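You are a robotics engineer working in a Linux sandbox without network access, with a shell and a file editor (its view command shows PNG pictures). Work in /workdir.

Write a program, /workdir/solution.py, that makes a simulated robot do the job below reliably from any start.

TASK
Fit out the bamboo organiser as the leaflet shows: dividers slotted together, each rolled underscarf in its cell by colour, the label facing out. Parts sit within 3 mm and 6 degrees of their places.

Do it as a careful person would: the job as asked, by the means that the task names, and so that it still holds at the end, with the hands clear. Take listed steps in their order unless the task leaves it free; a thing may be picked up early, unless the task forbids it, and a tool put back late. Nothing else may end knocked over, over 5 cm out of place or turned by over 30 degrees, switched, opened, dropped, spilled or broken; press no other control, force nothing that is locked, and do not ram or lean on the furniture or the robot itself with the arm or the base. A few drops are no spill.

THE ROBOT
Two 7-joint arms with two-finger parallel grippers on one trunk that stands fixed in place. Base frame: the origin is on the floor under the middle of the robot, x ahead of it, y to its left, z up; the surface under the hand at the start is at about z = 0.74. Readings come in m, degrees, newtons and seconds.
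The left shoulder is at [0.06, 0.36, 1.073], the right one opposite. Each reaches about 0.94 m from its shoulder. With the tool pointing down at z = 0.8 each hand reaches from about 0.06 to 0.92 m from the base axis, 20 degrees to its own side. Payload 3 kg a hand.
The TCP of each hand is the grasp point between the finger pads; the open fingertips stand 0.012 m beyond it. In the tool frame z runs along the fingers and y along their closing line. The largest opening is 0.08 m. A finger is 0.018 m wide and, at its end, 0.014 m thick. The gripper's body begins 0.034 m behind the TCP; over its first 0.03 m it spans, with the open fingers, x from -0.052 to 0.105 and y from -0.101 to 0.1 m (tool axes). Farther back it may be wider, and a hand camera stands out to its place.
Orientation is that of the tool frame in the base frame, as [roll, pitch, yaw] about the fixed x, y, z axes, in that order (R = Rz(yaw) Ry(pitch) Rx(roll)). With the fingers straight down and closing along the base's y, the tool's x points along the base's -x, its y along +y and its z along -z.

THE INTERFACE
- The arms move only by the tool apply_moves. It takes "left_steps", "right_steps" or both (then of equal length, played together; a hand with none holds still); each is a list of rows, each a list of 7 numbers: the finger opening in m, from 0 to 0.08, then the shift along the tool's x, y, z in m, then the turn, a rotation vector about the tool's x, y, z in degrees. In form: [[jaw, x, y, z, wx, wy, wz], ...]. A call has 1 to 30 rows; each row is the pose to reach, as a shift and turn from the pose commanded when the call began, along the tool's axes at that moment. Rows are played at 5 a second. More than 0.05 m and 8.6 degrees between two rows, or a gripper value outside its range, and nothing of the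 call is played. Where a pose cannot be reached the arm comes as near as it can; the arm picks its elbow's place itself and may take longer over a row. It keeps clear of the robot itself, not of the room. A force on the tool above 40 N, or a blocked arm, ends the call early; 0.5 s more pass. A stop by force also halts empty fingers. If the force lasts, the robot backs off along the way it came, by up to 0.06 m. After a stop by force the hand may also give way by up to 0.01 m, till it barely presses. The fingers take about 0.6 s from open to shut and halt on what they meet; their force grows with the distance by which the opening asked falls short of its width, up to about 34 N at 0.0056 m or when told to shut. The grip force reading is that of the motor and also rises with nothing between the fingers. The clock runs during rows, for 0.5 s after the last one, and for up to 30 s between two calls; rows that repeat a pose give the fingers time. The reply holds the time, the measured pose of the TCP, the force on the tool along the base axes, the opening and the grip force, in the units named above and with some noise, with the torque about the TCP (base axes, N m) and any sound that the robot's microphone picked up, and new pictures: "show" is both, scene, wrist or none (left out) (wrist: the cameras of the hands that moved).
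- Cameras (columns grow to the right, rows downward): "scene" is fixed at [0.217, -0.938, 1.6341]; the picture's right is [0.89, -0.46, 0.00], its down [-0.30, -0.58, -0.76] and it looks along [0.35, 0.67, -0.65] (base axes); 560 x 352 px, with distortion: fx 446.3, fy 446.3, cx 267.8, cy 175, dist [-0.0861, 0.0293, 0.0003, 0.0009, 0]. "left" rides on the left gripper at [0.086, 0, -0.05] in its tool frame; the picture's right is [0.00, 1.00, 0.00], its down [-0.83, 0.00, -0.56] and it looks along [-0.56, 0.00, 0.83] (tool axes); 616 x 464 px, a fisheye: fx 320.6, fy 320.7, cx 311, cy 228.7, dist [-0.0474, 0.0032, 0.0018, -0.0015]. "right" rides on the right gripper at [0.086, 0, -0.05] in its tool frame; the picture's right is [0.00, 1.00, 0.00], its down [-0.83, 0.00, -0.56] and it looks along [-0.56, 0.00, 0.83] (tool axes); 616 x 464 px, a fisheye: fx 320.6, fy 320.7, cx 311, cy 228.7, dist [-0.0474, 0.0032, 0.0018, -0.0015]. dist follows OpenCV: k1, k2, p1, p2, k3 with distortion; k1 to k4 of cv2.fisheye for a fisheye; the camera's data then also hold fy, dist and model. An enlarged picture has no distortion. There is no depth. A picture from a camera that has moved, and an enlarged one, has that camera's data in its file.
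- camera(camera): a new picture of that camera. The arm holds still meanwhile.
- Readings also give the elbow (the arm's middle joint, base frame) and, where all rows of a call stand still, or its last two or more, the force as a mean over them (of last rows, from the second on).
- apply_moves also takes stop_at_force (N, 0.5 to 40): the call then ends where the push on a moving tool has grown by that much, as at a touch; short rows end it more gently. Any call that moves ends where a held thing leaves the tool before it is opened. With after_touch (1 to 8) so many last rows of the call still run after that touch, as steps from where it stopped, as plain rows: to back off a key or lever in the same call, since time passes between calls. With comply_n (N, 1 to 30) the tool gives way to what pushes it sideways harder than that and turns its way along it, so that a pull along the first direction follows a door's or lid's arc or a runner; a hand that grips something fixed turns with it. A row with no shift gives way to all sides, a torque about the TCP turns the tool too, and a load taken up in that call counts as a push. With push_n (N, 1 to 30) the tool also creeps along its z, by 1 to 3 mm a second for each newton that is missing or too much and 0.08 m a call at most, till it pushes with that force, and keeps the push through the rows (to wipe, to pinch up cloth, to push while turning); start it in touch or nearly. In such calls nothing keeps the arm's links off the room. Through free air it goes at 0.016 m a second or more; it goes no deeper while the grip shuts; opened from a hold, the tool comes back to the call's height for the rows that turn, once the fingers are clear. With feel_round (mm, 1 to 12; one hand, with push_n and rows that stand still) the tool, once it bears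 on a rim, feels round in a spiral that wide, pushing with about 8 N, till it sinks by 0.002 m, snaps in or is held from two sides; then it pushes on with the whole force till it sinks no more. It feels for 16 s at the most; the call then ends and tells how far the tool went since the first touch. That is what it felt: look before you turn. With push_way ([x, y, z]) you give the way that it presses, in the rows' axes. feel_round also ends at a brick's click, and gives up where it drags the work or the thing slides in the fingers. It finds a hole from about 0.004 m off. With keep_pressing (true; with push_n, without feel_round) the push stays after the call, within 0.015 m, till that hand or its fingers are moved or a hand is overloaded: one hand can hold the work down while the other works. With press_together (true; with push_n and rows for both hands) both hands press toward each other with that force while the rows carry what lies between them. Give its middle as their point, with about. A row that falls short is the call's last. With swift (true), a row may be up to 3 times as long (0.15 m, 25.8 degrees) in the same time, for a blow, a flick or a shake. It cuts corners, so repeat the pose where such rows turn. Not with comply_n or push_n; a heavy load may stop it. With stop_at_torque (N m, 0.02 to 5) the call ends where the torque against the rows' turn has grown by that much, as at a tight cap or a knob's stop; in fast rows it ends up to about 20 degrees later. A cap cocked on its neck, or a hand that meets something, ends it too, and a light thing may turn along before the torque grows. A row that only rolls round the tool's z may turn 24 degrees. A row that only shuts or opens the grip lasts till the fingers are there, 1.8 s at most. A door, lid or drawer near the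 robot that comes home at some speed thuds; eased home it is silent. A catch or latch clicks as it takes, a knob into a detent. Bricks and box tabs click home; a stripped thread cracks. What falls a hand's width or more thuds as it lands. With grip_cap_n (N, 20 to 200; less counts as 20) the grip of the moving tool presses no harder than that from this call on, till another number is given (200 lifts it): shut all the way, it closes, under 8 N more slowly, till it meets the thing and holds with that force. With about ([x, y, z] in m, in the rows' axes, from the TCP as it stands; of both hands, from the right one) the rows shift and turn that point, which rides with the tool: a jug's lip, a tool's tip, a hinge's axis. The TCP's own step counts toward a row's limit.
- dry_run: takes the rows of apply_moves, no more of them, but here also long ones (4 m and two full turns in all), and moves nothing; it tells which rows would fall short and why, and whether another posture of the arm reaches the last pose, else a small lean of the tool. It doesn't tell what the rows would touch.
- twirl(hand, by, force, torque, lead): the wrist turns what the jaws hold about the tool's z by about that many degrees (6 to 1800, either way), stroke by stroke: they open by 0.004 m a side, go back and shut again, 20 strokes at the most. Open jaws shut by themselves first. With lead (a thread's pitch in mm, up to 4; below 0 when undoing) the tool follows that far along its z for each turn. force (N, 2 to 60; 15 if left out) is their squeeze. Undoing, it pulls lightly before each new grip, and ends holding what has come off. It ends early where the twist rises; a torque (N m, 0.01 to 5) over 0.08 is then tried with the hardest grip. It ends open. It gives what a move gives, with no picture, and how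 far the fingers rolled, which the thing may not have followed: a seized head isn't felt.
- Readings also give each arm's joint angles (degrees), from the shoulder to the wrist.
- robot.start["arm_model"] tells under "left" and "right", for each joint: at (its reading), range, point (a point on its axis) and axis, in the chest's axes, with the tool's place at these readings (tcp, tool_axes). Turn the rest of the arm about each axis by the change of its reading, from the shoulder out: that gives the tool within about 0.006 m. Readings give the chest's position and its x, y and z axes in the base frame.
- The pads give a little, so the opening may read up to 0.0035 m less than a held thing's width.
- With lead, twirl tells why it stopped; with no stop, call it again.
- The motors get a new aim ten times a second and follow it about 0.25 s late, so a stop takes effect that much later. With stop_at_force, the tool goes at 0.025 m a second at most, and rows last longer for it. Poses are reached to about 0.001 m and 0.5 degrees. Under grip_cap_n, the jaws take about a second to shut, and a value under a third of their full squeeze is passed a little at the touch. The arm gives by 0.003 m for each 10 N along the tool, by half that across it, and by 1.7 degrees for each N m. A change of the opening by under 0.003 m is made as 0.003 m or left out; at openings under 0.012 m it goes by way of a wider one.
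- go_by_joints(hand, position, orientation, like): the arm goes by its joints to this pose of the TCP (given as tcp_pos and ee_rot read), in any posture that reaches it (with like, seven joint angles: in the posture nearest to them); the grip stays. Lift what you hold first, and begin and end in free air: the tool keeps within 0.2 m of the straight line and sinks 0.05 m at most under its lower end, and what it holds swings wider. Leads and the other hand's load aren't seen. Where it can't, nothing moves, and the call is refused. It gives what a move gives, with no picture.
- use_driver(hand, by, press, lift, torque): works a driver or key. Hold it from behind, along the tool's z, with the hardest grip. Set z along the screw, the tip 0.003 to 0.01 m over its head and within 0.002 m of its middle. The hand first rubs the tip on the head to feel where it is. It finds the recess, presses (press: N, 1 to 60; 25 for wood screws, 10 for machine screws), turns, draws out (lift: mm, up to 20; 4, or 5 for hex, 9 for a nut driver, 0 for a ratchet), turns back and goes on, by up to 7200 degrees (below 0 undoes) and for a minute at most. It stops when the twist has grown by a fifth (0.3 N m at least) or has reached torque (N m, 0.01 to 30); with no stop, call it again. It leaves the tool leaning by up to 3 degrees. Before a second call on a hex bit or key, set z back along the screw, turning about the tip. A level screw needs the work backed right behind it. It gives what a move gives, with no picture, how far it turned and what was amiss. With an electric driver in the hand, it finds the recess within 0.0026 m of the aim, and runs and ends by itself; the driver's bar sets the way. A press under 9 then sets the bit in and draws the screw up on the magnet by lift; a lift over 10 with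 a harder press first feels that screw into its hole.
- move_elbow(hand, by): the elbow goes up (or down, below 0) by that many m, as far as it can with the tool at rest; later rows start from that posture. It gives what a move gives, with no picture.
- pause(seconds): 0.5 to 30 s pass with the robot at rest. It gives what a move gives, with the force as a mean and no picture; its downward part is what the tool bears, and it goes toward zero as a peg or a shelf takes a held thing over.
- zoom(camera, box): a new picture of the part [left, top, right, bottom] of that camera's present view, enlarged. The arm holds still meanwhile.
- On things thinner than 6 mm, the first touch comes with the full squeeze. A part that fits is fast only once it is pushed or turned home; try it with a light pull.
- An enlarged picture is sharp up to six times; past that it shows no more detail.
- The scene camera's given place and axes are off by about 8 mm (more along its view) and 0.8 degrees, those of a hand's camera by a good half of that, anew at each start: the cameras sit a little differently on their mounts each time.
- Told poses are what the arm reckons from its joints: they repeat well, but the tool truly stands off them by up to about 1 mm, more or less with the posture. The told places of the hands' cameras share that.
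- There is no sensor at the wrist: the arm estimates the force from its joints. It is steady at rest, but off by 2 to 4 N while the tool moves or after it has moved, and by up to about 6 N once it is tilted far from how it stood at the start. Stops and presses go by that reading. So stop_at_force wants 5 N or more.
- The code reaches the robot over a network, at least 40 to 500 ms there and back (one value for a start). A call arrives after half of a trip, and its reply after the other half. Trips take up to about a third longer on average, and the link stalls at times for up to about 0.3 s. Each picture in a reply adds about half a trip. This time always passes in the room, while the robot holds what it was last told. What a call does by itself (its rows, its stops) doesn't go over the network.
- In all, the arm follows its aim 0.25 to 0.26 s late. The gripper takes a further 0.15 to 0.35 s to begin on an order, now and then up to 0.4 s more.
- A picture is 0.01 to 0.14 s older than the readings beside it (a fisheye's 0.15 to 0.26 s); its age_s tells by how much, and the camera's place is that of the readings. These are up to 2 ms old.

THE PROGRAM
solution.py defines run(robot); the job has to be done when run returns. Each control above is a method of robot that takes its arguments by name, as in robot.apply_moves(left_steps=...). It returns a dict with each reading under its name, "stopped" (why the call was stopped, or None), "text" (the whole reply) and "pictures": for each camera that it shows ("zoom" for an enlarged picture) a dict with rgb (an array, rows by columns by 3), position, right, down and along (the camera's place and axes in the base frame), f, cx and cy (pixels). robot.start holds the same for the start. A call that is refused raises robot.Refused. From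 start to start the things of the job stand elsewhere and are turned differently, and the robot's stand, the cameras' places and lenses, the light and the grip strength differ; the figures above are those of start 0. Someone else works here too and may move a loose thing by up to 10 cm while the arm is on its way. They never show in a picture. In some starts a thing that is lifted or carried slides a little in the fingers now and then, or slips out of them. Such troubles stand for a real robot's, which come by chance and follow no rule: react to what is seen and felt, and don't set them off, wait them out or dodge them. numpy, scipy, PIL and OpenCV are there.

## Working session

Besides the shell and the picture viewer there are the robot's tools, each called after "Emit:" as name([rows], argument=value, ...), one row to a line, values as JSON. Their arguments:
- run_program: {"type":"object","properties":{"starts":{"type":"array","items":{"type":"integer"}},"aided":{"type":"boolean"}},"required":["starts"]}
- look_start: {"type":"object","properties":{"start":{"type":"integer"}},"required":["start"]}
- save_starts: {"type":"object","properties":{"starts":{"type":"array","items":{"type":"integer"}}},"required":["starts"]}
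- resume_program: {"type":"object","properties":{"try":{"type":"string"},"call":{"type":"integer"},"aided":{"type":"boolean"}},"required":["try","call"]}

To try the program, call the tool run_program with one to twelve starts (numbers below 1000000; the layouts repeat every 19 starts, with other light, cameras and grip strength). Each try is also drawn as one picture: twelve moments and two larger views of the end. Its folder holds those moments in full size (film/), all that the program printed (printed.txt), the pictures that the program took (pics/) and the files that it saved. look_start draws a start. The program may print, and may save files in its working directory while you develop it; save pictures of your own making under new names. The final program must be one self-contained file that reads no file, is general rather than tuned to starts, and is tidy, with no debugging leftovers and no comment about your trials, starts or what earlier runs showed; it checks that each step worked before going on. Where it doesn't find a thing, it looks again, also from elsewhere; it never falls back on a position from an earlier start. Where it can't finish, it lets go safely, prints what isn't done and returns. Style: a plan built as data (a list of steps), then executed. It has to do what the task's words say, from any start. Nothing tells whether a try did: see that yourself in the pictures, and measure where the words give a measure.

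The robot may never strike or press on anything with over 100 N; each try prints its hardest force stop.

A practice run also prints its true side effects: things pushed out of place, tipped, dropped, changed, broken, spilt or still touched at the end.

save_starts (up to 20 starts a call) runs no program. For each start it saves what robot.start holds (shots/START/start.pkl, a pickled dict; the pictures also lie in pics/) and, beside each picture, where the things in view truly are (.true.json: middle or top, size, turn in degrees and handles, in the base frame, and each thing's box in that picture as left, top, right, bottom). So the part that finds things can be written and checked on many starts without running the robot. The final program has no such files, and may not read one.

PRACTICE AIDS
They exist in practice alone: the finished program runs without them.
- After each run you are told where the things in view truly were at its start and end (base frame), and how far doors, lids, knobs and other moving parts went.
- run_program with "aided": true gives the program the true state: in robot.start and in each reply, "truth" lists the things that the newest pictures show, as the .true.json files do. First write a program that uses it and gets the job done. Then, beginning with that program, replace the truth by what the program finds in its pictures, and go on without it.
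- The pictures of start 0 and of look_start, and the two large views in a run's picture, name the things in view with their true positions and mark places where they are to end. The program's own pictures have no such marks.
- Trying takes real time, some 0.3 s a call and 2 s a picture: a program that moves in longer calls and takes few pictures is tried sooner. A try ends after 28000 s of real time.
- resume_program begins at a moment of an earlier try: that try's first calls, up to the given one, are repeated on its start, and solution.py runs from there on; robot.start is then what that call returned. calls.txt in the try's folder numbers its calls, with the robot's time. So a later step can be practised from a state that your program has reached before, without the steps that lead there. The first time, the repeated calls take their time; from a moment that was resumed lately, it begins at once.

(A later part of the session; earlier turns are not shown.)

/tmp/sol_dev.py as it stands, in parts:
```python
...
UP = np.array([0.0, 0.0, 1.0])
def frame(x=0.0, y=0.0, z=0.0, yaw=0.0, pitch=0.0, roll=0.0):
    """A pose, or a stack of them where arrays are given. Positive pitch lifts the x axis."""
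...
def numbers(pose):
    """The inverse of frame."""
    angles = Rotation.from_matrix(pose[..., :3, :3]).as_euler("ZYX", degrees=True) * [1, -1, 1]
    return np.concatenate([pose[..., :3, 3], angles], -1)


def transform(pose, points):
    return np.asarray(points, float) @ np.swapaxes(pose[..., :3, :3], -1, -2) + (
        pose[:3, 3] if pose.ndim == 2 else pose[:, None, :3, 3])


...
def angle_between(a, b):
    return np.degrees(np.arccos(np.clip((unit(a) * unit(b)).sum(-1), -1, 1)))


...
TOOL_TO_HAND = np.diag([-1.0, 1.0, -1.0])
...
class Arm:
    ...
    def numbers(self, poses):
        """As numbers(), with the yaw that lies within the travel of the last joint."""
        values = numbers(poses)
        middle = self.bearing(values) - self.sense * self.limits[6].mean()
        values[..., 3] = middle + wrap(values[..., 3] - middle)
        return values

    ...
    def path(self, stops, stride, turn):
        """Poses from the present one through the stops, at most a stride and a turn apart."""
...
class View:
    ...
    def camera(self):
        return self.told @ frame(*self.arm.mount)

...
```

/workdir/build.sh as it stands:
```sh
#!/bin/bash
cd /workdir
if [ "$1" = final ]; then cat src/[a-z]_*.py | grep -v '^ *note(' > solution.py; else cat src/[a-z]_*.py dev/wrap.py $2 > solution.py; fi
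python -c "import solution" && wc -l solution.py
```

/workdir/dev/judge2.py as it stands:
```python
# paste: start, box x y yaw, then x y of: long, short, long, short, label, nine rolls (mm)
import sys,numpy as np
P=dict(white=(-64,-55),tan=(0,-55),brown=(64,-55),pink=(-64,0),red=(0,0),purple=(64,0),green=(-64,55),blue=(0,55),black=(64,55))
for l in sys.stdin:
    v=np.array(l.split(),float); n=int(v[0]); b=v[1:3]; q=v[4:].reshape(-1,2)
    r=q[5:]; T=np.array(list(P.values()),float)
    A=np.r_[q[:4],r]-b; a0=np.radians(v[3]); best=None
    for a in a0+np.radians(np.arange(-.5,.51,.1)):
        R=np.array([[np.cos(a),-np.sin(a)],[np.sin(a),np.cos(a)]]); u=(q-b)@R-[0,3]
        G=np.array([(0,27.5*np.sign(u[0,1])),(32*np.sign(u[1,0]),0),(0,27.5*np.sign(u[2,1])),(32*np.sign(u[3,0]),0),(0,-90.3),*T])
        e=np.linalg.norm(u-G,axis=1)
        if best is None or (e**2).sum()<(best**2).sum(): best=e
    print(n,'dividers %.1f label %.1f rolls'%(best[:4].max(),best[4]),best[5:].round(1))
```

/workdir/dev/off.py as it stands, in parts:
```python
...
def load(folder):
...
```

```bash
cd /workdir; cp solution.py /tmp/final_047.py; cp -r src /tmp/src_ctx11; ./build.sh dev; cat dev/tr2.py; cat dev/trace.py; cat dev/off.py; cat dev/ed.py; cd dev; python judge2.py <<'E'
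152 651 66 162 659 89 681 54 642 37 621 73 678 150 728 96 667 115 606 135 712 43 651 62 589 82 696 -11 635 10 572 30
153 574 43 -8 571 19 543 50 579 73 607 42 562 -44 503 0 566 -9 630 -19 512 56 576 45 638 37 520 110 583 100 647 92
154 714 111 -41 697 92 691 134 733 133 739 92 657 44 631 113 679 72 727 30 667 156 715 113 763 72 703 196 751 155 799 113
155 667 51 -14 661 28 637 62 674 81 699 47 646 -33 592 16 654 1 716 -15 605 68 668 54 729 38 619 123 680 107 742 92
157 714 70 -24 704 47 686 85 726 97 744 59 679 -10 633 48 692 22 751 -4 656 98 715 72 773 46 679 148 736 122 796 97
158 710 53 150 722 75 736 35 695 27 681 67 754 128 792 67 735 98 680 132 764 19 709 51 652 83 737 -28 681 3 626 35
159 613 149 81 638 145 605 118 583 154 615 181 700 135 654 77 664 140 674 205 599 86 609 149 621 213 545 96 557 158 567 221
160 715 153 -86 690 151 715 186 745 156 720 122 628 146 657 214 662 149 668 86 712 216 717 153 722 90 768 222 773 158 777 94
161 633 30 -101 608 35 641 62 662 25 629 -2 547 47 593 105 580 41 568 -23 647 93 635 30 623 -33 701 82 689 19 676 -44
E
```

```text
1764 solution.py
import pickle,numpy as np,sys
L=pickle.load(open('/workdir/runs/%s/log.pkl'%sys.argv[1],'rb')); last={}
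for i,(n,kw,r,st) in enumerate(L):
    if not int(sys.argv[2])<=i<=int(sys.argv[3]): continue
    s='left' if 'left_steps' in kw or kw.get('hand')=='left' else 'right'
    if 'push_n' in kw or r.get('stopped') or len(sys.argv)>4: print(i,s[0],len(kw.get(s+'_steps',[])),'wipe' if 'push_n' in kw else '',(r.get('stopped') or '')[28:70],[round(c*1000) for c in r[s+'_tcp_pos']],r[s+'_force'],r[s+'_width'])
    if r.get('pictures') and r.get('truth'):
        t={(x['name'][:5],tuple(round(c*1000) for c in x['centre']),round(x['yaw']),x.get('tilt')) for x in r['truth'] if any(w in x['name'] for w in('divider','label'))}
        new=[x for x in t if x not in last]; last.update(dict.fromkeys(t))
        if new: print(i,'   ',*sorted(new))
# part pose (believed) in the box frame after each call, with truth at pictures
from off import *
def word(n): return 'rolled' if 'roll' in n else 'long' if 'long' in n else 'short divider' if 'short' in n else 'label'
f='/workdir/runs/'+sys.argv[1]; L=pickle.load(open(f+'/log.pkl','rb'))
for i in range(int(sys.argv[2]),min(int(sys.argv[3])+1,len(L))):
    n,kw,r,st=L[i]
    if 'left_tcp_pos' not in r: print(i,n,str(r)[:100]); continue
    job,v=at(f,i); T=job.table
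    a=job.left if 'left_steps' in kw or kw.get('hand')=='left' else job.right
    s='%d %s %2d%s'%(i,a.side[0],len(kw.get(a.side+'_steps',[])),'G' if 'stop_at_force' in kw else ' ')
    if a.held:
        N=numbers(inv(T.box.pose)@a.pose@a.held.pose); s+=' part %s inhand %s'%(N.round(1),numbers(a.held.pose)[[0,1,2,4]].round(1))
    else: s+=' hand %s'%numbers(a.pose).round(0)
    s+=' F%s w%.1f'%(np.array(r[a.side+'_force']),a.width)
    if r['stopped']: s+=' STOP '+r['stopped'][11:17]+r['stopped'][28:45]
    if v and a.held and v.truth:
        P=a.pose@a.held.pose; c=[t for t in v.truth if word(a.held.part.name) in t['name']]; b=[t for t in v.truth if 'bamboo' in t['name']]
        if c:
            t=min(c,key=lambda t:norm(np.array(t['centre'])*1000-P[:3,3]))
            s+='\n      true inhand %s tilt %s'%(transform(inv(a.pose),np.array(t['centre'])*1000).round(1),t['tilt'])
        if b: s+=' true box %s'%numbers(inv(T.box.pose)@tpose(b[0]))[:4].round(1)
    print(s)
import sys,pickle,numpy as np,glob,time,types,os
sys.path.insert(0,'/workdir')
src=''.join(open(f).read() for f in sorted(glob.glob('/workdir/src/[a-z]_*.py')))
open('/tmp/sol_dev.py','w').write(src+'\ndef note(*a): pass\n')
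sys.path.insert(0,'/tmp')
from sol_dev import *
from PIL import Image,ImageDraw
np.set_printoptions(precision=2,suppress=True,linewidth=200)
class Rb:
    class Refused(Exception): pass
def load(folder):
    L=pickle.load(open(folder+'/log.pkl','rb'))
    rb=Rb(); rb.start=L[0][2]; link=Link(rb); A={s:Arm(link,s) for s in('left','right')}
    V={'left':[],'right':[]}; truth={}
    for i,e in enumerate(L):
        r=e[2]
        if 'left_tcp_pos' in r: link.readings=r
        for t in r.get('truth',[]): truth[(t['name'],tuple(t['centre']))]=t
        for s in A:
            if s in r.get('pictures',{}):
                v=View(r['pictures'][s],A[s]); v.rgb=r['pictures'][s]['rgb']; v.pic=r['pictures'][s]; v.i=i; v.truth=r.get('truth'); V[s].append(v)
    return link,A,V,list(truth.values())
def tpose(t):
    T=frame(*np.array(t['centre'])*1000,t['yaw'])
    return T@frame(0,3.0,-25) if 'bamboo' in t['name'] else T
def draw(v,items,scale=1,gain=1.0):
    im=Image.fromarray((v.rgb*float(gain)).clip(0,255).astype(np.uint8)).resize((int(616*scale),int(464*scale)),Image.LANCZOS); d=ImageDraw.Draw(im)
    for k,(o,T) in enumerate(items):
        c=o.shown((inv(T)@v.camera)[:3,3]); P=transform(T,o.points[c]); P=P[v.sees(P)]
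        for u in (v.project(P)+.5)*scale: d.point(tuple(u),fill=[(0,255,0),(255,0,255),(0,255,255)][k%3])
    return im
def mont(ims,cols=3,out='/tmp/m.png'):
    w=max(i.width for i in ims);h=max(i.height for i in ims)
    M=Image.new('RGB',(w*cols,h*((len(ims)+cols-1)//cols)))
    for k,i in enumerate(ims): M.paste(i,((k%cols)*w,(k//cols)*h))
    M.save(out)
def surveys():
    d={}
    for f in sorted(glob.glob('/workdir/runs/0[01][0-9]_start*')):
        n=int(f.split('start')[1])
        if 38<=n<=56 and int(f.split('/')[-1][:3])<=12: d[n]=f
    return d
def calibrated(only=None):
    cal=pickle.load(open('/workdir/dev/cal.pkl','rb'))
    for n,f in sorted(surveys().items()):
        if only and n not in only: continue
        link,A,V,truth=load(f)
        for s in A: A[s].mount=cal[n][s][0]
        yield n,A,V,truth,cal[n]['left'][1]
def at(folder,i,_c={}):
    """Job state and view of log entry i."""
    if folder not in _c: _c.clear(); _c[folder]=pickle.load(open(folder+'/log.pkl','rb'))
    L=_c[folder]; rb=Rb(); rb.start=L[0][2]
    st=L[i][3]
    job=Job.__new__(Job); link=Link(rb); job.left,job.right=job.arms=Arm(link,'left'),Arm(link,'right'); T=job.table=Table(job.arms); job.planner=Planner(T); job.views=[]
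    by={t.name:t for t in [T.box,T.rack,*T.parts.values()]}
    for n,(p,su,h) in st['things'].items(): by[n].pose,by[n].sure,by[n].home=p,su,by.get(h)
    T.fixtures=[Solid(*f) for f in st['fix']]
    for a in job.arms:
        a.mount,a.tint,a.elbow_limit,a.jaw,h=st['arms'][a.side]; a.held=h and Hold(by[h[0]],h[1],h[2])
    r=L[i][2]; link.readings=r; v=None
    for a in job.arms:
        if a.side in r.get('pictures',{}):
            v=View(r['pictures'][a.side],a); v.rgb=r['pictures'][a.side]['rgb']; v.truth=r.get('truth'); v.i=i
    return job,v
def pics(folder):
    L=pickle.load(open(folder+'/log.pkl','rb'))
    return [i for i,e in enumerate(L) if i and e[2].get('pictures')]
def sub(p,a,b):
    p='/workdir/src/'+p; s=open(p).read(); assert s.count(a)==1,(p,a,s.count(a)); open(p,'w').write(s.replace(a,b))
def between(p,a,b,new):
    p='/workdir/src/'+p; s=open(p).read(); i=s.index(a); j=s.index(b,i+1) if b else len(s); open(p,'w').write(s[:i]+new+s[j:])
152 dividers 1.4 label 1.0 rolls [0.3 0.6 0.3 1.2 1.5 0.5 2.8 1.7 0.5]
153 dividers 1.1 label 1.0 rolls [0.9 0.7 1.2 1.1 1.8 0.5 0.9 0.6 1.6]
154 dividers 1.4 label 1.0 rolls [0.8 1.  1.3 1.  1.  1.5 1.  1.  1.4]
155 dividers 0.8 label 0.7 rolls [0.4 0.7 0.7 1.4 0.3 1.  0.4 1.  1.1]
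157 dividers 1.0 label 0.4 rolls [1.5 1.  0.7 1.  0.8 1.1 1.  1.8 0.1]
158 dividers 0.8 label 1.0 rolls [0.9 0.9 2.1 0.4 0.8 1.3 1.2 0.4 0.6]
159 dividers 0.8 label 0.9 rolls [0.4 0.6 1.5 0.7 1.1 0.6 0.7 1.3 1. ]
160 dividers 1.0 label 0.2 rolls [1.7 1.2 0.9 1.4 1.  1.2 0.7 0.5 0.9]
161 dividers 1.7 label 0.4 rolls [2.6 2.2 1.6 1.6 1.1 0.6 1.4 0.9 1.5]
```

Emit:
run_program(starts=[156], aided=true)

```text
start 156: the program ran to its end; ended at 625 s after 283 calls; force stops 0; side effects: none; picture: runs/048_start156/film.png
truly, at the start (base frame, m): bamboo organiser middle [0.707, 0.126, 0.765], turned -76.0 degrees; long divider middle [0.661, 0.429, 0.765], turned -22.0 degrees; short divider middle [0.632, 0.359, 0.765], turned -22.0 degrees; long divider middle [0.647, 0.394, 0.765], turned -22.0 degrees; short divider middle [0.618, 0.324, 0.765], turned -22.0 degrees; label card middle [0.603, 0.289, 0.768], turned -22.0 degrees; rolled underscarf middle [0.631, -0.13, 0.774], turned -92.0 degrees; rolled underscarf middle [0.825, -0.272, 0.774], turned 155.0 degrees; rolled underscarf middle [0.466, -0.021, 0.774], turned 97.0 degrees; rolled underscarf middle [0.787, -0.064, 0.774], turned -155.0 degrees; rolled underscarf middle [0.638, -0.295, 0.774], turned -114.0 degrees; rolled underscarf middle [0.63, -0.045, 0.774], turned -132.0 degrees; rolled underscarf middle [0.5, -0.141, 0.774], turned 128.0 degrees; rolled underscarf middle [0.722, -0.252, 0.774], turned 85.0 degrees; rolled underscarf middle [0.78, -0.137, 0.774], turned 91.0 degrees; divider rack middle [0.632, 0.359, 0.748], turned -112.0 degrees
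truly, at the end (base frame, m): bamboo organiser middle [0.71, 0.121, 0.765], turned -76.0 degrees; long divider middle [0.686, 0.115, 0.768], turned -76.0 degrees; short divider middle [0.704, 0.153, 0.768], turned 14.0 degrees; long divider middle [0.739, 0.129, 0.768], turned -76.0 degrees; short divider middle [0.72, 0.091, 0.768], turned 14.0 degrees; label card middle [0.625, 0.099, 0.775], turned -76.0 degrees; rolled underscarf middle [0.643, 0.17, 0.782], turned -68.0 degrees; rolled underscarf middle [0.659, 0.108, 0.782], turned -161.0 degrees; rolled underscarf middle [0.674, 0.046, 0.782], turned 111.0 degrees; rolled underscarf middle [0.696, 0.184, 0.782], turned 39.0 degrees; rolled underscarf middle [0.712, 0.121, 0.782], turned -71.0 degrees; rolled underscarf middle [0.727, 0.06, 0.782], turned -77.0 degrees; rolled underscarf middle [0.75, 0.196, 0.782], turned 142.0 degrees; rolled underscarf middle [0.766, 0.135, 0.782], turned 115.0 degrees; rolled underscarf middle [0.781, 0.073, 0.782], turned 76.0 degrees
#119 fit the blue roll: the blue roll is no longer between the fingers
#148 fit the black roll: the black roll is no longer between the fingers
#283 All parts are seen to sit in their places.
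#283 cpu 33 real 273
```

```bash
cd /workdir/runs/047_start156; ls pics | grep png | tr '\n' ' '; cat pics/$(ls pics | grep json | sed -n 20p); sed -n 30,60p ../048_start156/calls.txt | tr '\n' ';'
```

```text
000_left.png 000_right.png 000_scene.png 003_right.png 006_right.png 008_right.png 011_right.png 015_left.png 017_left.png 020_left.png 022_left.png 025_left.png 028_left.png 032_right.png 035_right.png 038_right.png 043_left.png 050_left.png 054_left.png 057_left.png 060_left.png 062_left.png 065_left.png 072_left.png 080_left.png 087_left.png 095_left.png 108_right.png 111_right.png 114_right.png 116_right.png 119_right.png 121_right.png 123_right.png 126_right.png 128_right.png 130_right.png 133_right.png 135_right.png 138_right.png 140_right.png 142_right.png 145_right.png 150_left.png 157_left.png 163_left.png 170_left.png 177_left.png 183_left.png 190_left.png 199_left.png 205_left.png 214_right.png 216_right.png 219_right.png 221_right.png 223_right.png 229_right.png 236_right.png 244_right.png 251_right.png 259_right.png 269_right.png 275_right.png 280_right.png 288_right.png 295_right.png 303_right.png 310_right.png 323_left.png 325_left.png 328_left.png 330_left.png 333_right.png {"position": [0.6537, 0.0292, 0.9722], "right": [-0.8682, 0.4962, 0.0054], "down": [0.3829, 0.663, 0.6433], "along": [0.3157, 0.5606, -0.7656], "f": 320.6, "cx": 311.0, "cy": 228.7, "fy": 320.7, "dist": [-0.0474, 0.0032, 0.0018, -0.0015], "model": "fisheye", "age_s": 0.184}30 71.1 s apply_moves;31 72.8 s go_by_joints;32 75.5 s apply_moves;33 76.3 s apply_moves;34 79.2 s apply_moves;35 80.4 s apply_moves;36 82.6 s apply_moves;37 85.6 s apply_moves;38 86.4 s apply_moves;39 87.8 s apply_moves;40 90.4 s apply_moves;41 91.8 s apply_moves;42 94.6 s apply_moves;43 97.6 s apply_moves;44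 99.1 s apply_moves;45 100.7 s apply_moves;46 101.6 s apply_moves;47 104.9 s apply_moves;48 105.7 s apply_moves;49 108.3 s apply_moves;50 109.2 s apply_moves;51 111.9 s apply_moves;52 113.1 s apply_moves;53 115.3 s apply_moves;54 118.5 s apply_moves;55 119.3 s apply_moves;56 120.9 s apply_moves;57 123.7 s apply_moves;58 125.2 s apply_moves;59 128.0 s apply_moves;60 131.3 s apply_moves;
```

```bash
cd /workdir/runs/047_start156; python - <<'E'
import glob,cv2,numpy as np
f=['043_left','050_left','054_left','057_left','060_left','062_left','065_left','072_left','080_left']
im=[cv2.putText(cv2.imread(f'pics/{x}.png'),x,(10,20),0,.6,(0,255,255),1) for x in f]
cv2.imwrite('/tmp/m.png',np.vstack([np.hstack(im[i:i+3]) for i in (0,3,6)]))
E
```

```text
(no output)
```

View /tmp/m.png

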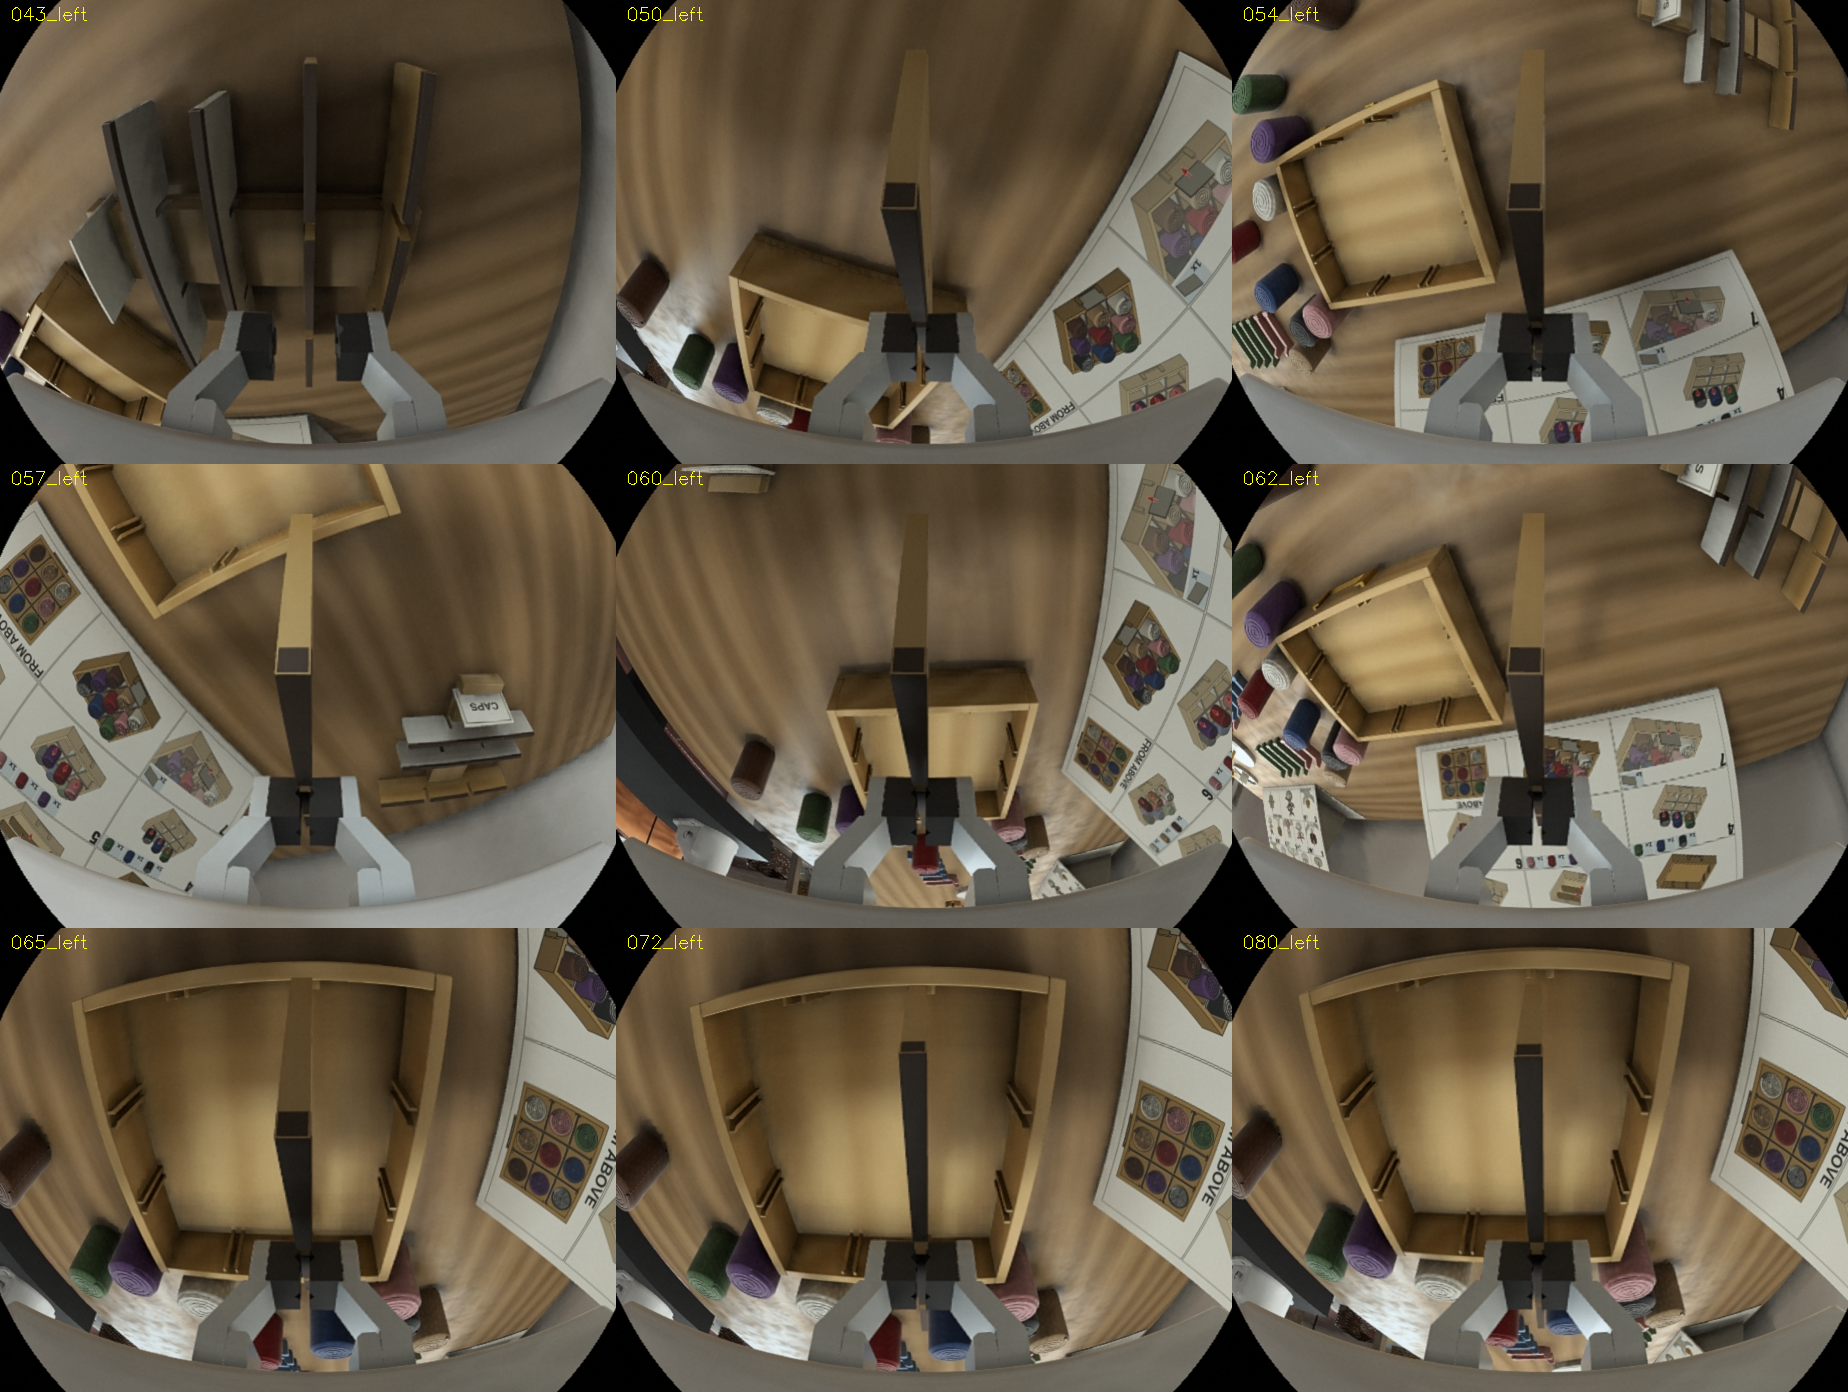

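```bash
cd /workdir; cat > solution.py <<'E'
def run(robot):
    s=robot.start
    print({k:v for k,v in s.items() if k.startswith('left') or k=='stopped'})
    r=robot.camera(camera='left')
    for t in r.get('truth',[]):
        if 'rolled' not in t['name']: print({k:v for k,v in t.items() if k in('name','centre','yaw','tilt')})
    r=robot.camera(camera='scene')
    for t in r.get('truth',[]):
        if 'rolled' not in t['name']: print({k:v for k,v in t.items() if k in('name','centre','yaw','tilt')})
E
```

```text
(no output)
```

Emit:
resume_program(try="047_start156", call=36, aided=true)

```text
start 156: the program ran to its end; ended at 86 s after 2 calls; force stops 0; side effects: divider long1 is still touched; picture: runs/049_start156/film.png
truly, at the start (base frame, m): bamboo organiser middle [0.707, 0.126, 0.765], turned -76.0 degrees; long divider middle [0.661, 0.429, 0.765], turned -22.0 degrees; short divider middle [0.632, 0.359, 0.765], turned -22.0 degrees; long divider middle [0.647, 0.394, 0.765], turned -22.0 degrees; short divider middle [0.618, 0.324, 0.765], turned -22.0 degrees; label card middle [0.603, 0.289, 0.768], turned -22.0 degrees; rolled underscarf middle [0.631, -0.13, 0.774], turned -92.0 degrees; rolled underscarf middle [0.825, -0.272, 0.774], turned 155.0 degrees; rolled underscarf middle [0.466, -0.021, 0.774], turned 97.0 degrees; rolled underscarf middle [0.787, -0.064, 0.774], turned -155.0 degrees; rolled underscarf middle [0.638, -0.295, 0.774], turned -114.0 degrees; rolled underscarf middle [0.63, -0.045, 0.774], turned -132.0 degrees; rolled underscarf middle [0.5, -0.141, 0.774], turned 128.0 degrees; rolled underscarf middle [0.722, -0.252, 0.774], turned 85.0 degrees; rolled underscarf middle [0.78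, -0.137, 0.774], turned 91.0 degrees; divider rack middle [0.632, 0.359, 0.748], turned -112.0 degrees
truly, at the end (base frame, m): bamboo organiser middle [0.707, 0.126, 0.765], turned -76.0 degrees; long divider middle [0.661, 0.429, 0.765], turned -22.0 degrees; short divider middle [0.632, 0.359, 0.765], turned -22.0 degrees; long divider middle [0.64, 0.396, 0.83], turned -22.0 degrees; short divider middle [0.618, 0.324, 0.765], turned -22.0 degrees; label card middle [0.603, 0.289, 0.768], turned -22.0 degrees; rolled underscarf middle [0.631, -0.13, 0.774], turned -92.0 degrees; rolled underscarf middle [0.825, -0.272, 0.774], turned 155.0 degrees; rolled underscarf middle [0.466, -0.021, 0.774], turned 97.0 degrees; rolled underscarf middle [0.787, -0.064, 0.774], turned -155.0 degrees; rolled underscarf middle [0.638, -0.295, 0.774], turned -114.0 degrees; rolled underscarf middle [0.63, -0.045, 0.774], turned -132.0 degrees; rolled underscarf middle [0.5, -0.141, 0.774], turned 128.0 degrees; rolled underscarf middle [0.722, -0.252, 0.774], turned 85.0 degrees; rolled underscarf middle [0.78, -0.137, 0.774], turned 91.0 degrees; divider rack middle [0.632, 0.359, 0.748], turned -112.0 degrees
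{'stopped': None, 'left_tcp_pos': [0.6311, 0.3998, 0.8665], 'left_ee_rot': [-179.9, 0.1, 157.3], 'left_force': [1.0, 0.6, -1.7], 'left_ft_torque': [-0.16, 0.12, -0.05], 'left_width': 0.0031, 'left_gripper_force': 44.8, 'left_joint angles': [-1.7, 21.6, -2.3, 122.6, 1.7, 35.8, -27.9], 'left_elbow': [0.253, 0.3689, 1.3371], "left joints allow a turn about the tool's z of": [220.0, -180.0]}
{'name': 'bamboo organiser', 'centre': [0.707, 0.126, 0.765], 'yaw': -76.0, 'tilt': 0}
{'name': 'long divider', 'centre': [0.661, 0.429, 0.765], 'yaw': -22.0, 'tilt': 0}
{'name': 'short divider', 'centre': [0.632, 0.359, 0.765], 'yaw': -22.0, 'tilt': 0}
{'name': 'long divider', 'centre': [0.64, 0.396, 0.83], 'yaw': -23.0, 'tilt': 26}
{'name': 'short divider', 'centre': [0.618, 0.324, 0.765], 'yaw': -22.0, 'tilt': 0}
{'name': 'label card', 'centre': [0.603, 0.289, 0.768], 'yaw': -22.0, 'tilt': 0}
{'name': 'divider rack', 'centre': [0.632, 0.359, 0.748], 'yaw': -112.0, 'tilt': 0}
{'name': 'bamboo organiser', 'centre': [0.707, 0.126, 0.765], 'yaw': -76.0, 'tilt': 0}
{'name': 'long divider', 'centre': [0.661, 0.429, 0.765], 'yaw': -22.0, 'tilt': 0}
{'name': 'short divider', 'centre': [0.632, 0.359, 0.765], 'yaw': -22.0, 'tilt': 0}
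{'name': 'long divider', 'centre': [0.64, 0.396, 0.83], 'yaw': -22.0, 'tilt': 26}
{'name': 'short divider', 'centre': [0.618, 0.324, 0.765], 'yaw': -22.0, 'tilt': 0}
{'name': 'label card', 'centre': [0.603, 0.289, 0.768], 'yaw': -22.0, 'tilt': 0}
{'name': 'divider rack', 'centre': [0.632, 0.359, 0.748], 'yaw': -112.0, 'tilt': 0}
```

```bash
cd /workdir/dev; cat > swing.py <<'E'
from off import *
def word(n): return 'rolled' if 'roll' in n else 'long' if 'long' in n else 'short divider' if 'short' in n else 'label'
n=0;tot={}
for f in sorted(glob.glob('/workdir/runs/0[2-4]*_start*')):
    if not os.path.exists(f+'/log.pkl'): continue
    try: L=pickle.load(open(f+'/log.pkl','rb'))
    except Exception as e: continue
    prev=None
    for i,e in enumerate(L):
        r,st=e[2],e[3]
        if not st or not r.get('truth') or 'left_tcp_pos' not in r: continue
        for s,a in st['arms'].items():
            h=a[4]
            if not h or s not in r.get('pictures',{}): continue
            H=frame(*np.array(r[s+'_tcp_pos'])*1000); H[:3,:3]=Rotation.from_euler('xyz',r[s+'_ee_rot'],degrees=True).as_matrix()@TOOL_TO_HAND
            P=H@h[1]; c=[t for t in r['truth'] if word(h[0]) in t['name']]
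            if not c: continue
            t=min(c,key=lambda t:norm(np.array(t['centre'])*1000-P[:3,3]))
            first=prev!=h[0]; prev=h[0]
            if not first: continue
            tot[word(h[0])]=tot.get(word(h[0]),0)+1
            d=transform(inv(H),np.array(t['centre'])*1000)-h[1][:3,3]
            tilt=angle_between(P[:3,2],UP)
            if norm(d)>3.5 and norm(d)<60 or (abs(tilt-t['tilt'])>3 and norm(d)<60 and 'roll' not in h[0]): print(f[14:],i,h[0],'grip',numbers(inv(h[1]))[[0,2,4]].round(0),'d',d.round(1),'tilt %.0f true %s'%(tilt,t['tilt']),'w',r[s+'_width'])
print(tot)
E
timeout 570 python swing.py
```

```text
020_start94 66 first short divider grip [-2. 15.  0.] d [ 0.2  0.3 -4.1] tilt 0 true 0 w 0.0034
031_start96 206 label grip [29. 24.  0.] d [ 0.5 -0.5 -2.7] tilt 0 true 4 w 0.0014
031_start99 87 first long divider grip [87. 22.  0.] d [-0.6 -0.2  5.2] tilt 0 true 1 w 0.0031
036_start102 155 red roll grip [ 1. 28. -0.] d [ 0.  -0.1 -3.9] tilt 0 true 0 w 0.0439
039_start111 3 label grip [30. 19. 12.] d [  3.3   1.  -11.1] tilt 0 true 10 w 0.0012
040_start113 89 first short divider grip [-2. 15. -0.] d [-1.   0.3 -4.2] tilt 0 true 0 w 0.0036
041_start116 55 first long divider grip [-15.  15.   0.] d [-1.  -0.2 -5.9] tilt 0 true 4 w 0.0031
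041_start118 136 blue roll grip [ 1. 27. -0.] d [-0.8  0.6 -4.9] tilt 0 true 0 w 0.044
041_start119 38 second long divider grip [-15.  15.   0.] d [ -0.9  -0.9 -10.2] tilt 0 true 11 w 0.003
041_start125 230 label grip [-30.  24.   0.] d [ 0.8  0.1 -3.7] tilt 0 true 4 w 0.001
045_start132 74 second short divider grip [-2. 14.  0.] d [-0.4  0.4 -5.5] tilt 0 true 0 w 0.0032
045_start137 55 first long divider grip [-16.  15.   0.] d [-2.4  0.2 -3.7] tilt 0 true 2 w 0.0032
045_start137 175 red roll grip [ 0. 27. 10.] d [-2.4 -0.1 -5.7] tilt 0 true 0 w 0.0439
{'long': 86, 'short divider': 91, 'label': 39, 'rolled': 288}
```

```bash
cd /workdir/runs/047_start156; python - <<'E'
import glob,cv2,numpy as np
f=['087_left','095_left','140_right','145_right','150_left','157_left','170_left','199_left','205_left','229_right','236_right','244_right']
im=[cv2.resize(cv2.putText(cv2.imread(f'pics/{x}.png'),x,(10,20),0,.6,(0,255,255),1),None,fx=.75,fy=.75,interpolation=cv2.INTER_AREA) for x in f]
cv2.imwrite('/tmp/m.png',np.vstack([np.hstack(im[i:i+4]) for i in (0,4,8)]))
E
```

```text
(no output)
```

View /tmp/m.png

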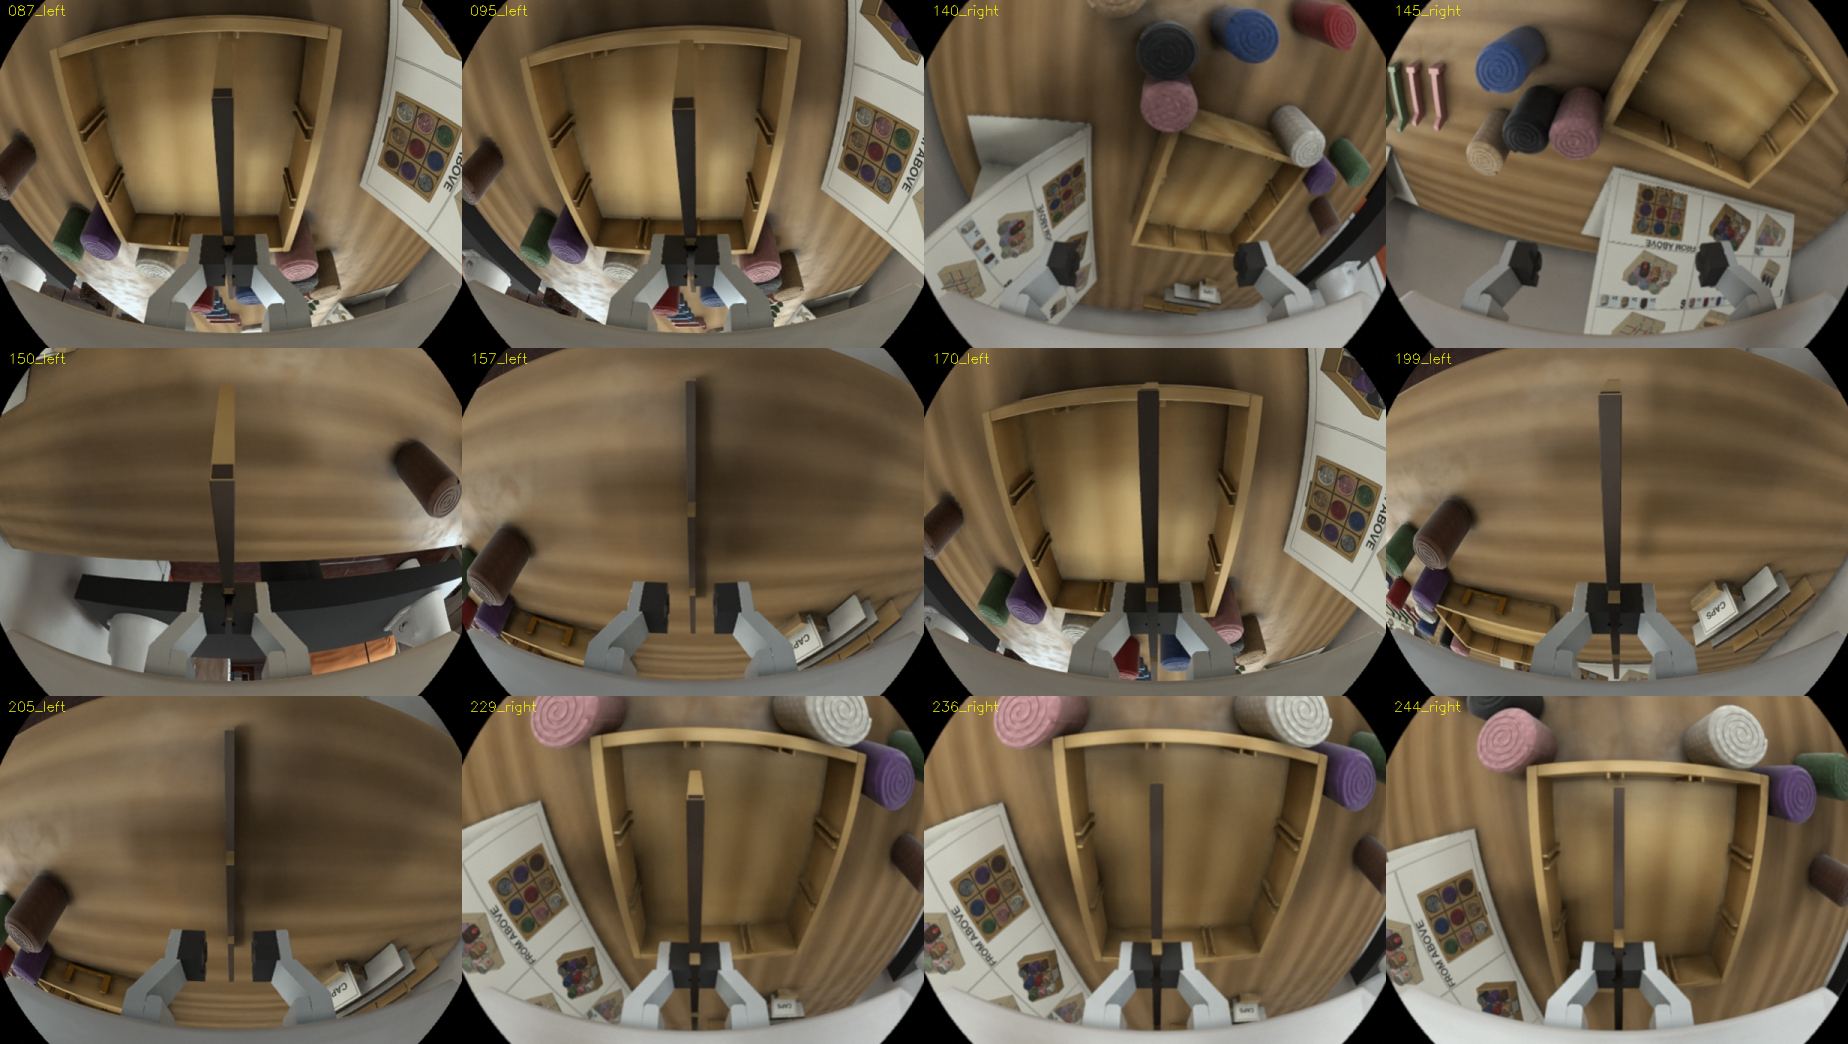

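Emit:
resume_program(try="047_start156", call=135, aided=true)

```text
start 156: the program ran to its end; ended at 322 s after 2 calls; force stops 0; side effects: divider long1 is still touched; picture: runs/050_start156/film.png
truly, at the start (base frame, m): bamboo organiser middle [0.707, 0.126, 0.765], turned -76.0 degrees; long divider middle [0.661, 0.429, 0.765], turned -22.0 degrees; short divider middle [0.632, 0.359, 0.765], turned -22.0 degrees; long divider middle [0.647, 0.394, 0.765], turned -22.0 degrees; short divider middle [0.618, 0.324, 0.765], turned -22.0 degrees; label card middle [0.603, 0.289, 0.768], turned -22.0 degrees; rolled underscarf middle [0.631, -0.13, 0.774], turned -92.0 degrees; rolled underscarf middle [0.825, -0.272, 0.774], turned 155.0 degrees; rolled underscarf middle [0.466, -0.021, 0.774], turned 97.0 degrees; rolled underscarf middle [0.787, -0.064, 0.774], turned -155.0 degrees; rolled underscarf middle [0.638, -0.295, 0.774], turned -114.0 degrees; rolled underscarf middle [0.63, -0.045, 0.774], turned -132.0 degrees; rolled underscarf middle [0.5, -0.141, 0.774], turned 128.0 degrees; rolled underscarf middle [0.722, -0.252, 0.774], turned 85.0 degrees; rolled underscarf middle [0.78, -0.137, 0.774], turned 91.0 degrees; divider rack middle [0.632, 0.359, 0.748], turned -112.0 degrees
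truly, at the end (base frame, m): bamboo organiser middle [0.688, -0.046, 0.765], turned -101.0 degrees; long divider middle [0.67, 0.407, 0.765], turned -32.0 degrees; short divider middle [0.631, 0.343, 0.765], turned -32.0 degrees; long divider middle [0.722, -0.038, 0.803], turned 82.0 degrees; short divider middle [0.611, 0.31, 0.765], turned -32.0 degrees; label card middle [0.592, 0.281, 0.768], turned -32.0 degrees; rolled underscarf middle [0.624, -0.161, 0.774], turned -66.0 degrees; rolled underscarf middle [0.825, -0.272, 0.774], turned 155.0 degrees; rolled underscarf middle [0.466, -0.021, 0.774], turned 97.0 degrees; rolled underscarf middle [0.781, -0.166, 0.774], turned -70.0 degrees; rolled underscarf middle [0.638, -0.295, 0.774], turned -114.0 degrees; rolled underscarf middle [0.565, -0.143, 0.774], turned -153.0 degrees; rolled underscarf middle [0.5, -0.141, 0.774], turned 128.0 degrees; rolled underscarf middle [0.722, -0.252, 0.774], turned 85.0 degrees; rolled underscarf middle [0.787, -0.211, 0.774], turned 50.0 degrees; organiser leaflet middle [0.959, 0.083, 0.873], turned -93.0 degrees
{'stopped': "stopped in row 12 (left hand): the force on the tool changed by as much as was asked; the commanded pose now lies on the row's line, as far along as the tool got", 'left_tcp_pos': [0.7228, -0.0286, 0.8205], 'left_ee_rot': [180.0, -0.3, 82.0], 'left_force': [-0.3, 0.1, -1.2], 'left_ft_torque': [-0.13, 0.0, -0.06], 'left_width': 0.0031, 'left_gripper_force': 44.8, 'left_joint angles': [22.5, 59.7, 12.6, 63.5, -13.2, 58.2, -62.0], 'left_elbow': [0.343, 0.2229, 1.1631], "left joints allow a turn about the tool's z of": [160.0, -200.0]}
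{'name': 'bamboo organiser', 'centre': [0.688, -0.046, 0.765], 'yaw': -101.0, 'tilt': 0}
{'name': 'long divider', 'centre': [0.67, 0.407, 0.765], 'yaw': -32.0, 'tilt': 0}
{'name': 'short divider', 'centre': [0.631, 0.343, 0.765], 'yaw': -32.0, 'tilt': 0}
{'name': 'long divider', 'centre': [0.722, -0.038, 0.803], 'yaw': 82.0, 'tilt': 5}
{'name': 'short divider', 'centre': [0.611, 0.31, 0.765], 'yaw': -32.0, 'tilt': 0}
{'name': 'label card', 'centre': [0.592, 0.281, 0.768], 'yaw': -32.0, 'tilt': 10}
{'name': 'organiser leaflet', 'centre': [0.959, 0.083, 0.873], 'yaw': -93.0, 'tilt': 0}
{'name': 'bamboo organiser', 'centre': [0.688, -0.046, 0.765], 'yaw': -101.0, 'tilt': 0}
{'name': 'long divider', 'centre': [0.67, 0.407, 0.765], 'yaw': -32.0, 'tilt': 0}
{'name': 'short divider', 'centre': [0.631, 0.343, 0.765], 'yaw': -32.0, 'tilt': 0}
{'name': 'long divider', 'centre': [0.722, -0.038, 0.803], 'yaw': 82.0, 'tilt': 5}
{'name': 'short divider', 'centre': [0.611, 0.31, 0.765], 'yaw': -32.0, 'tilt': 0}
{'name': 'label card', 'centre': [0.592, 0.281, 0.768], 'yaw': -32.0, 'tilt': 10}
{'name': 'organiser leaflet', 'centre': [0.959, 0.083, 0.873], 'yaw': -93.0, 'tilt': 0}
```

```bash
cd /workdir/runs/047_start156; sed -n 128,293p calls.txt | awk '{printf "%s:%s ", $1, $2}'; echo; for p in 157_left 163_left 170_left 177_left 183_left 190_left 199_left 205_left; do python -c "
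import json;d=json.load(open('pics/$p.json'));print('$p',d['position'],d['along'])"; done
```

```text
128:305.7 129:307.6 130:311.7 131:312.5 132:314.1 133:316.7 134:318.3 135:321.1 136:323.3 137:324.1 138:325.5 139:328.3 140:329.9 141:332.2 142:334.4 143:335.2 144:336.6 145:339.2 146:341.2 147:343.8 148:346.0 149:346.8 150:348.3 151:350.9 152:353.0 153:355.5 154:357.7 155:358.5 156:359.9 157:362.5 158:364.9 159:367.8 160:370.1 161:371.5 162:375.7 163:376.5 164:379.9 165:383.7 166:384.9 167:386.6 168:388.3 169:389.1 170:392.1 171:393.3 172:395.5 173:399.7 174:401.3 175:404.7 176:407.9 177:408.8 178:412.0 179:412.8 180:417.7 181:418.5 182:421.6 183:422.4 184:433.4 185:434.2 186:436.9 187:438.1 188:440.3 189:441.6 190:442.4 191:444.1 192:446.7 193:448.3 194:451.5 195:453.5 196:456.4 197:457.1 198:458.7 199:461.3 200:462.9 201:466.0 202:468.0 203:471.0 204:471.8 205:473.2 206:475.8 207:477.8 208:480.9 209:482.9 210:485.7 211:486.5 212:488.1 213:490.7 214:492.5 215:495.5 216:497.3 217:500.2 218:501.0 219:502.4 220:505.0 221:507.4 222:510.4 223:512.3 224:515.1 225:516.7 226:520.7 227:521.5 228:525.0 229:526.6 230:527.8 231:529.7 232:531.1 233:531.9 234:534.8 235:536.0 236:538.2 237:542.1 238:542.9 239:544.5 240:547.1 241:548.7 242:551.7 243:553.7 244:556.5 245:557.3 246:558.7 247:561.3 248:562.9 249:565.9 250:568.1 251:571.2 252:572.0 253:573.5 254:576.2 255:578.0 256:581.0 257:583.0 258:585.8 259:586.6 260:588.0 261:590.6 262:592.5 263:595.5 264:597.5 265:600.3 266:601.1 267:602.7 268:605.5 269:607.9 270:611.0 271:612.9 272:615.7 273:617.4 274:621.4 275:623.0 276:626.6 277:629.3 278:630.1 279:633.4 280:634.2 281:639.1 282:639.9 283:643.2 284:644.0 285:654.4 286:658.0 287:658.8 288:661.7 289:664.2 290:666.3 291:668.2 292:670.8 293:674.2 
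157_left [0.3386, 0.1609, 0.8749] [0.566, -0.0004, -0.8243]
163_left [0.7358, 0.0556, 0.9199] [-0.0785, -0.5488, -0.8322]
170_left [0.7351, 0.0565, 0.9176] [-0.0768, -0.5519, -0.8304]
177_left [0.7358, 0.0583, 0.916] [-0.0853, -0.5802, -0.81]
183_left [0.7381, 0.059, 0.9145] [-0.0846, -0.5849, -0.8067]
190_left [0.7345, 0.0603, 0.9149] [-0.085, -0.5853, -0.8063]
199_left [0.3375, 0.1612, 0.9157] [0.5925, -0.0057, -0.8056]
205_left [0.3391, 0.1597, 0.8762] [0.5635, 0.0032, -0.8261]
```

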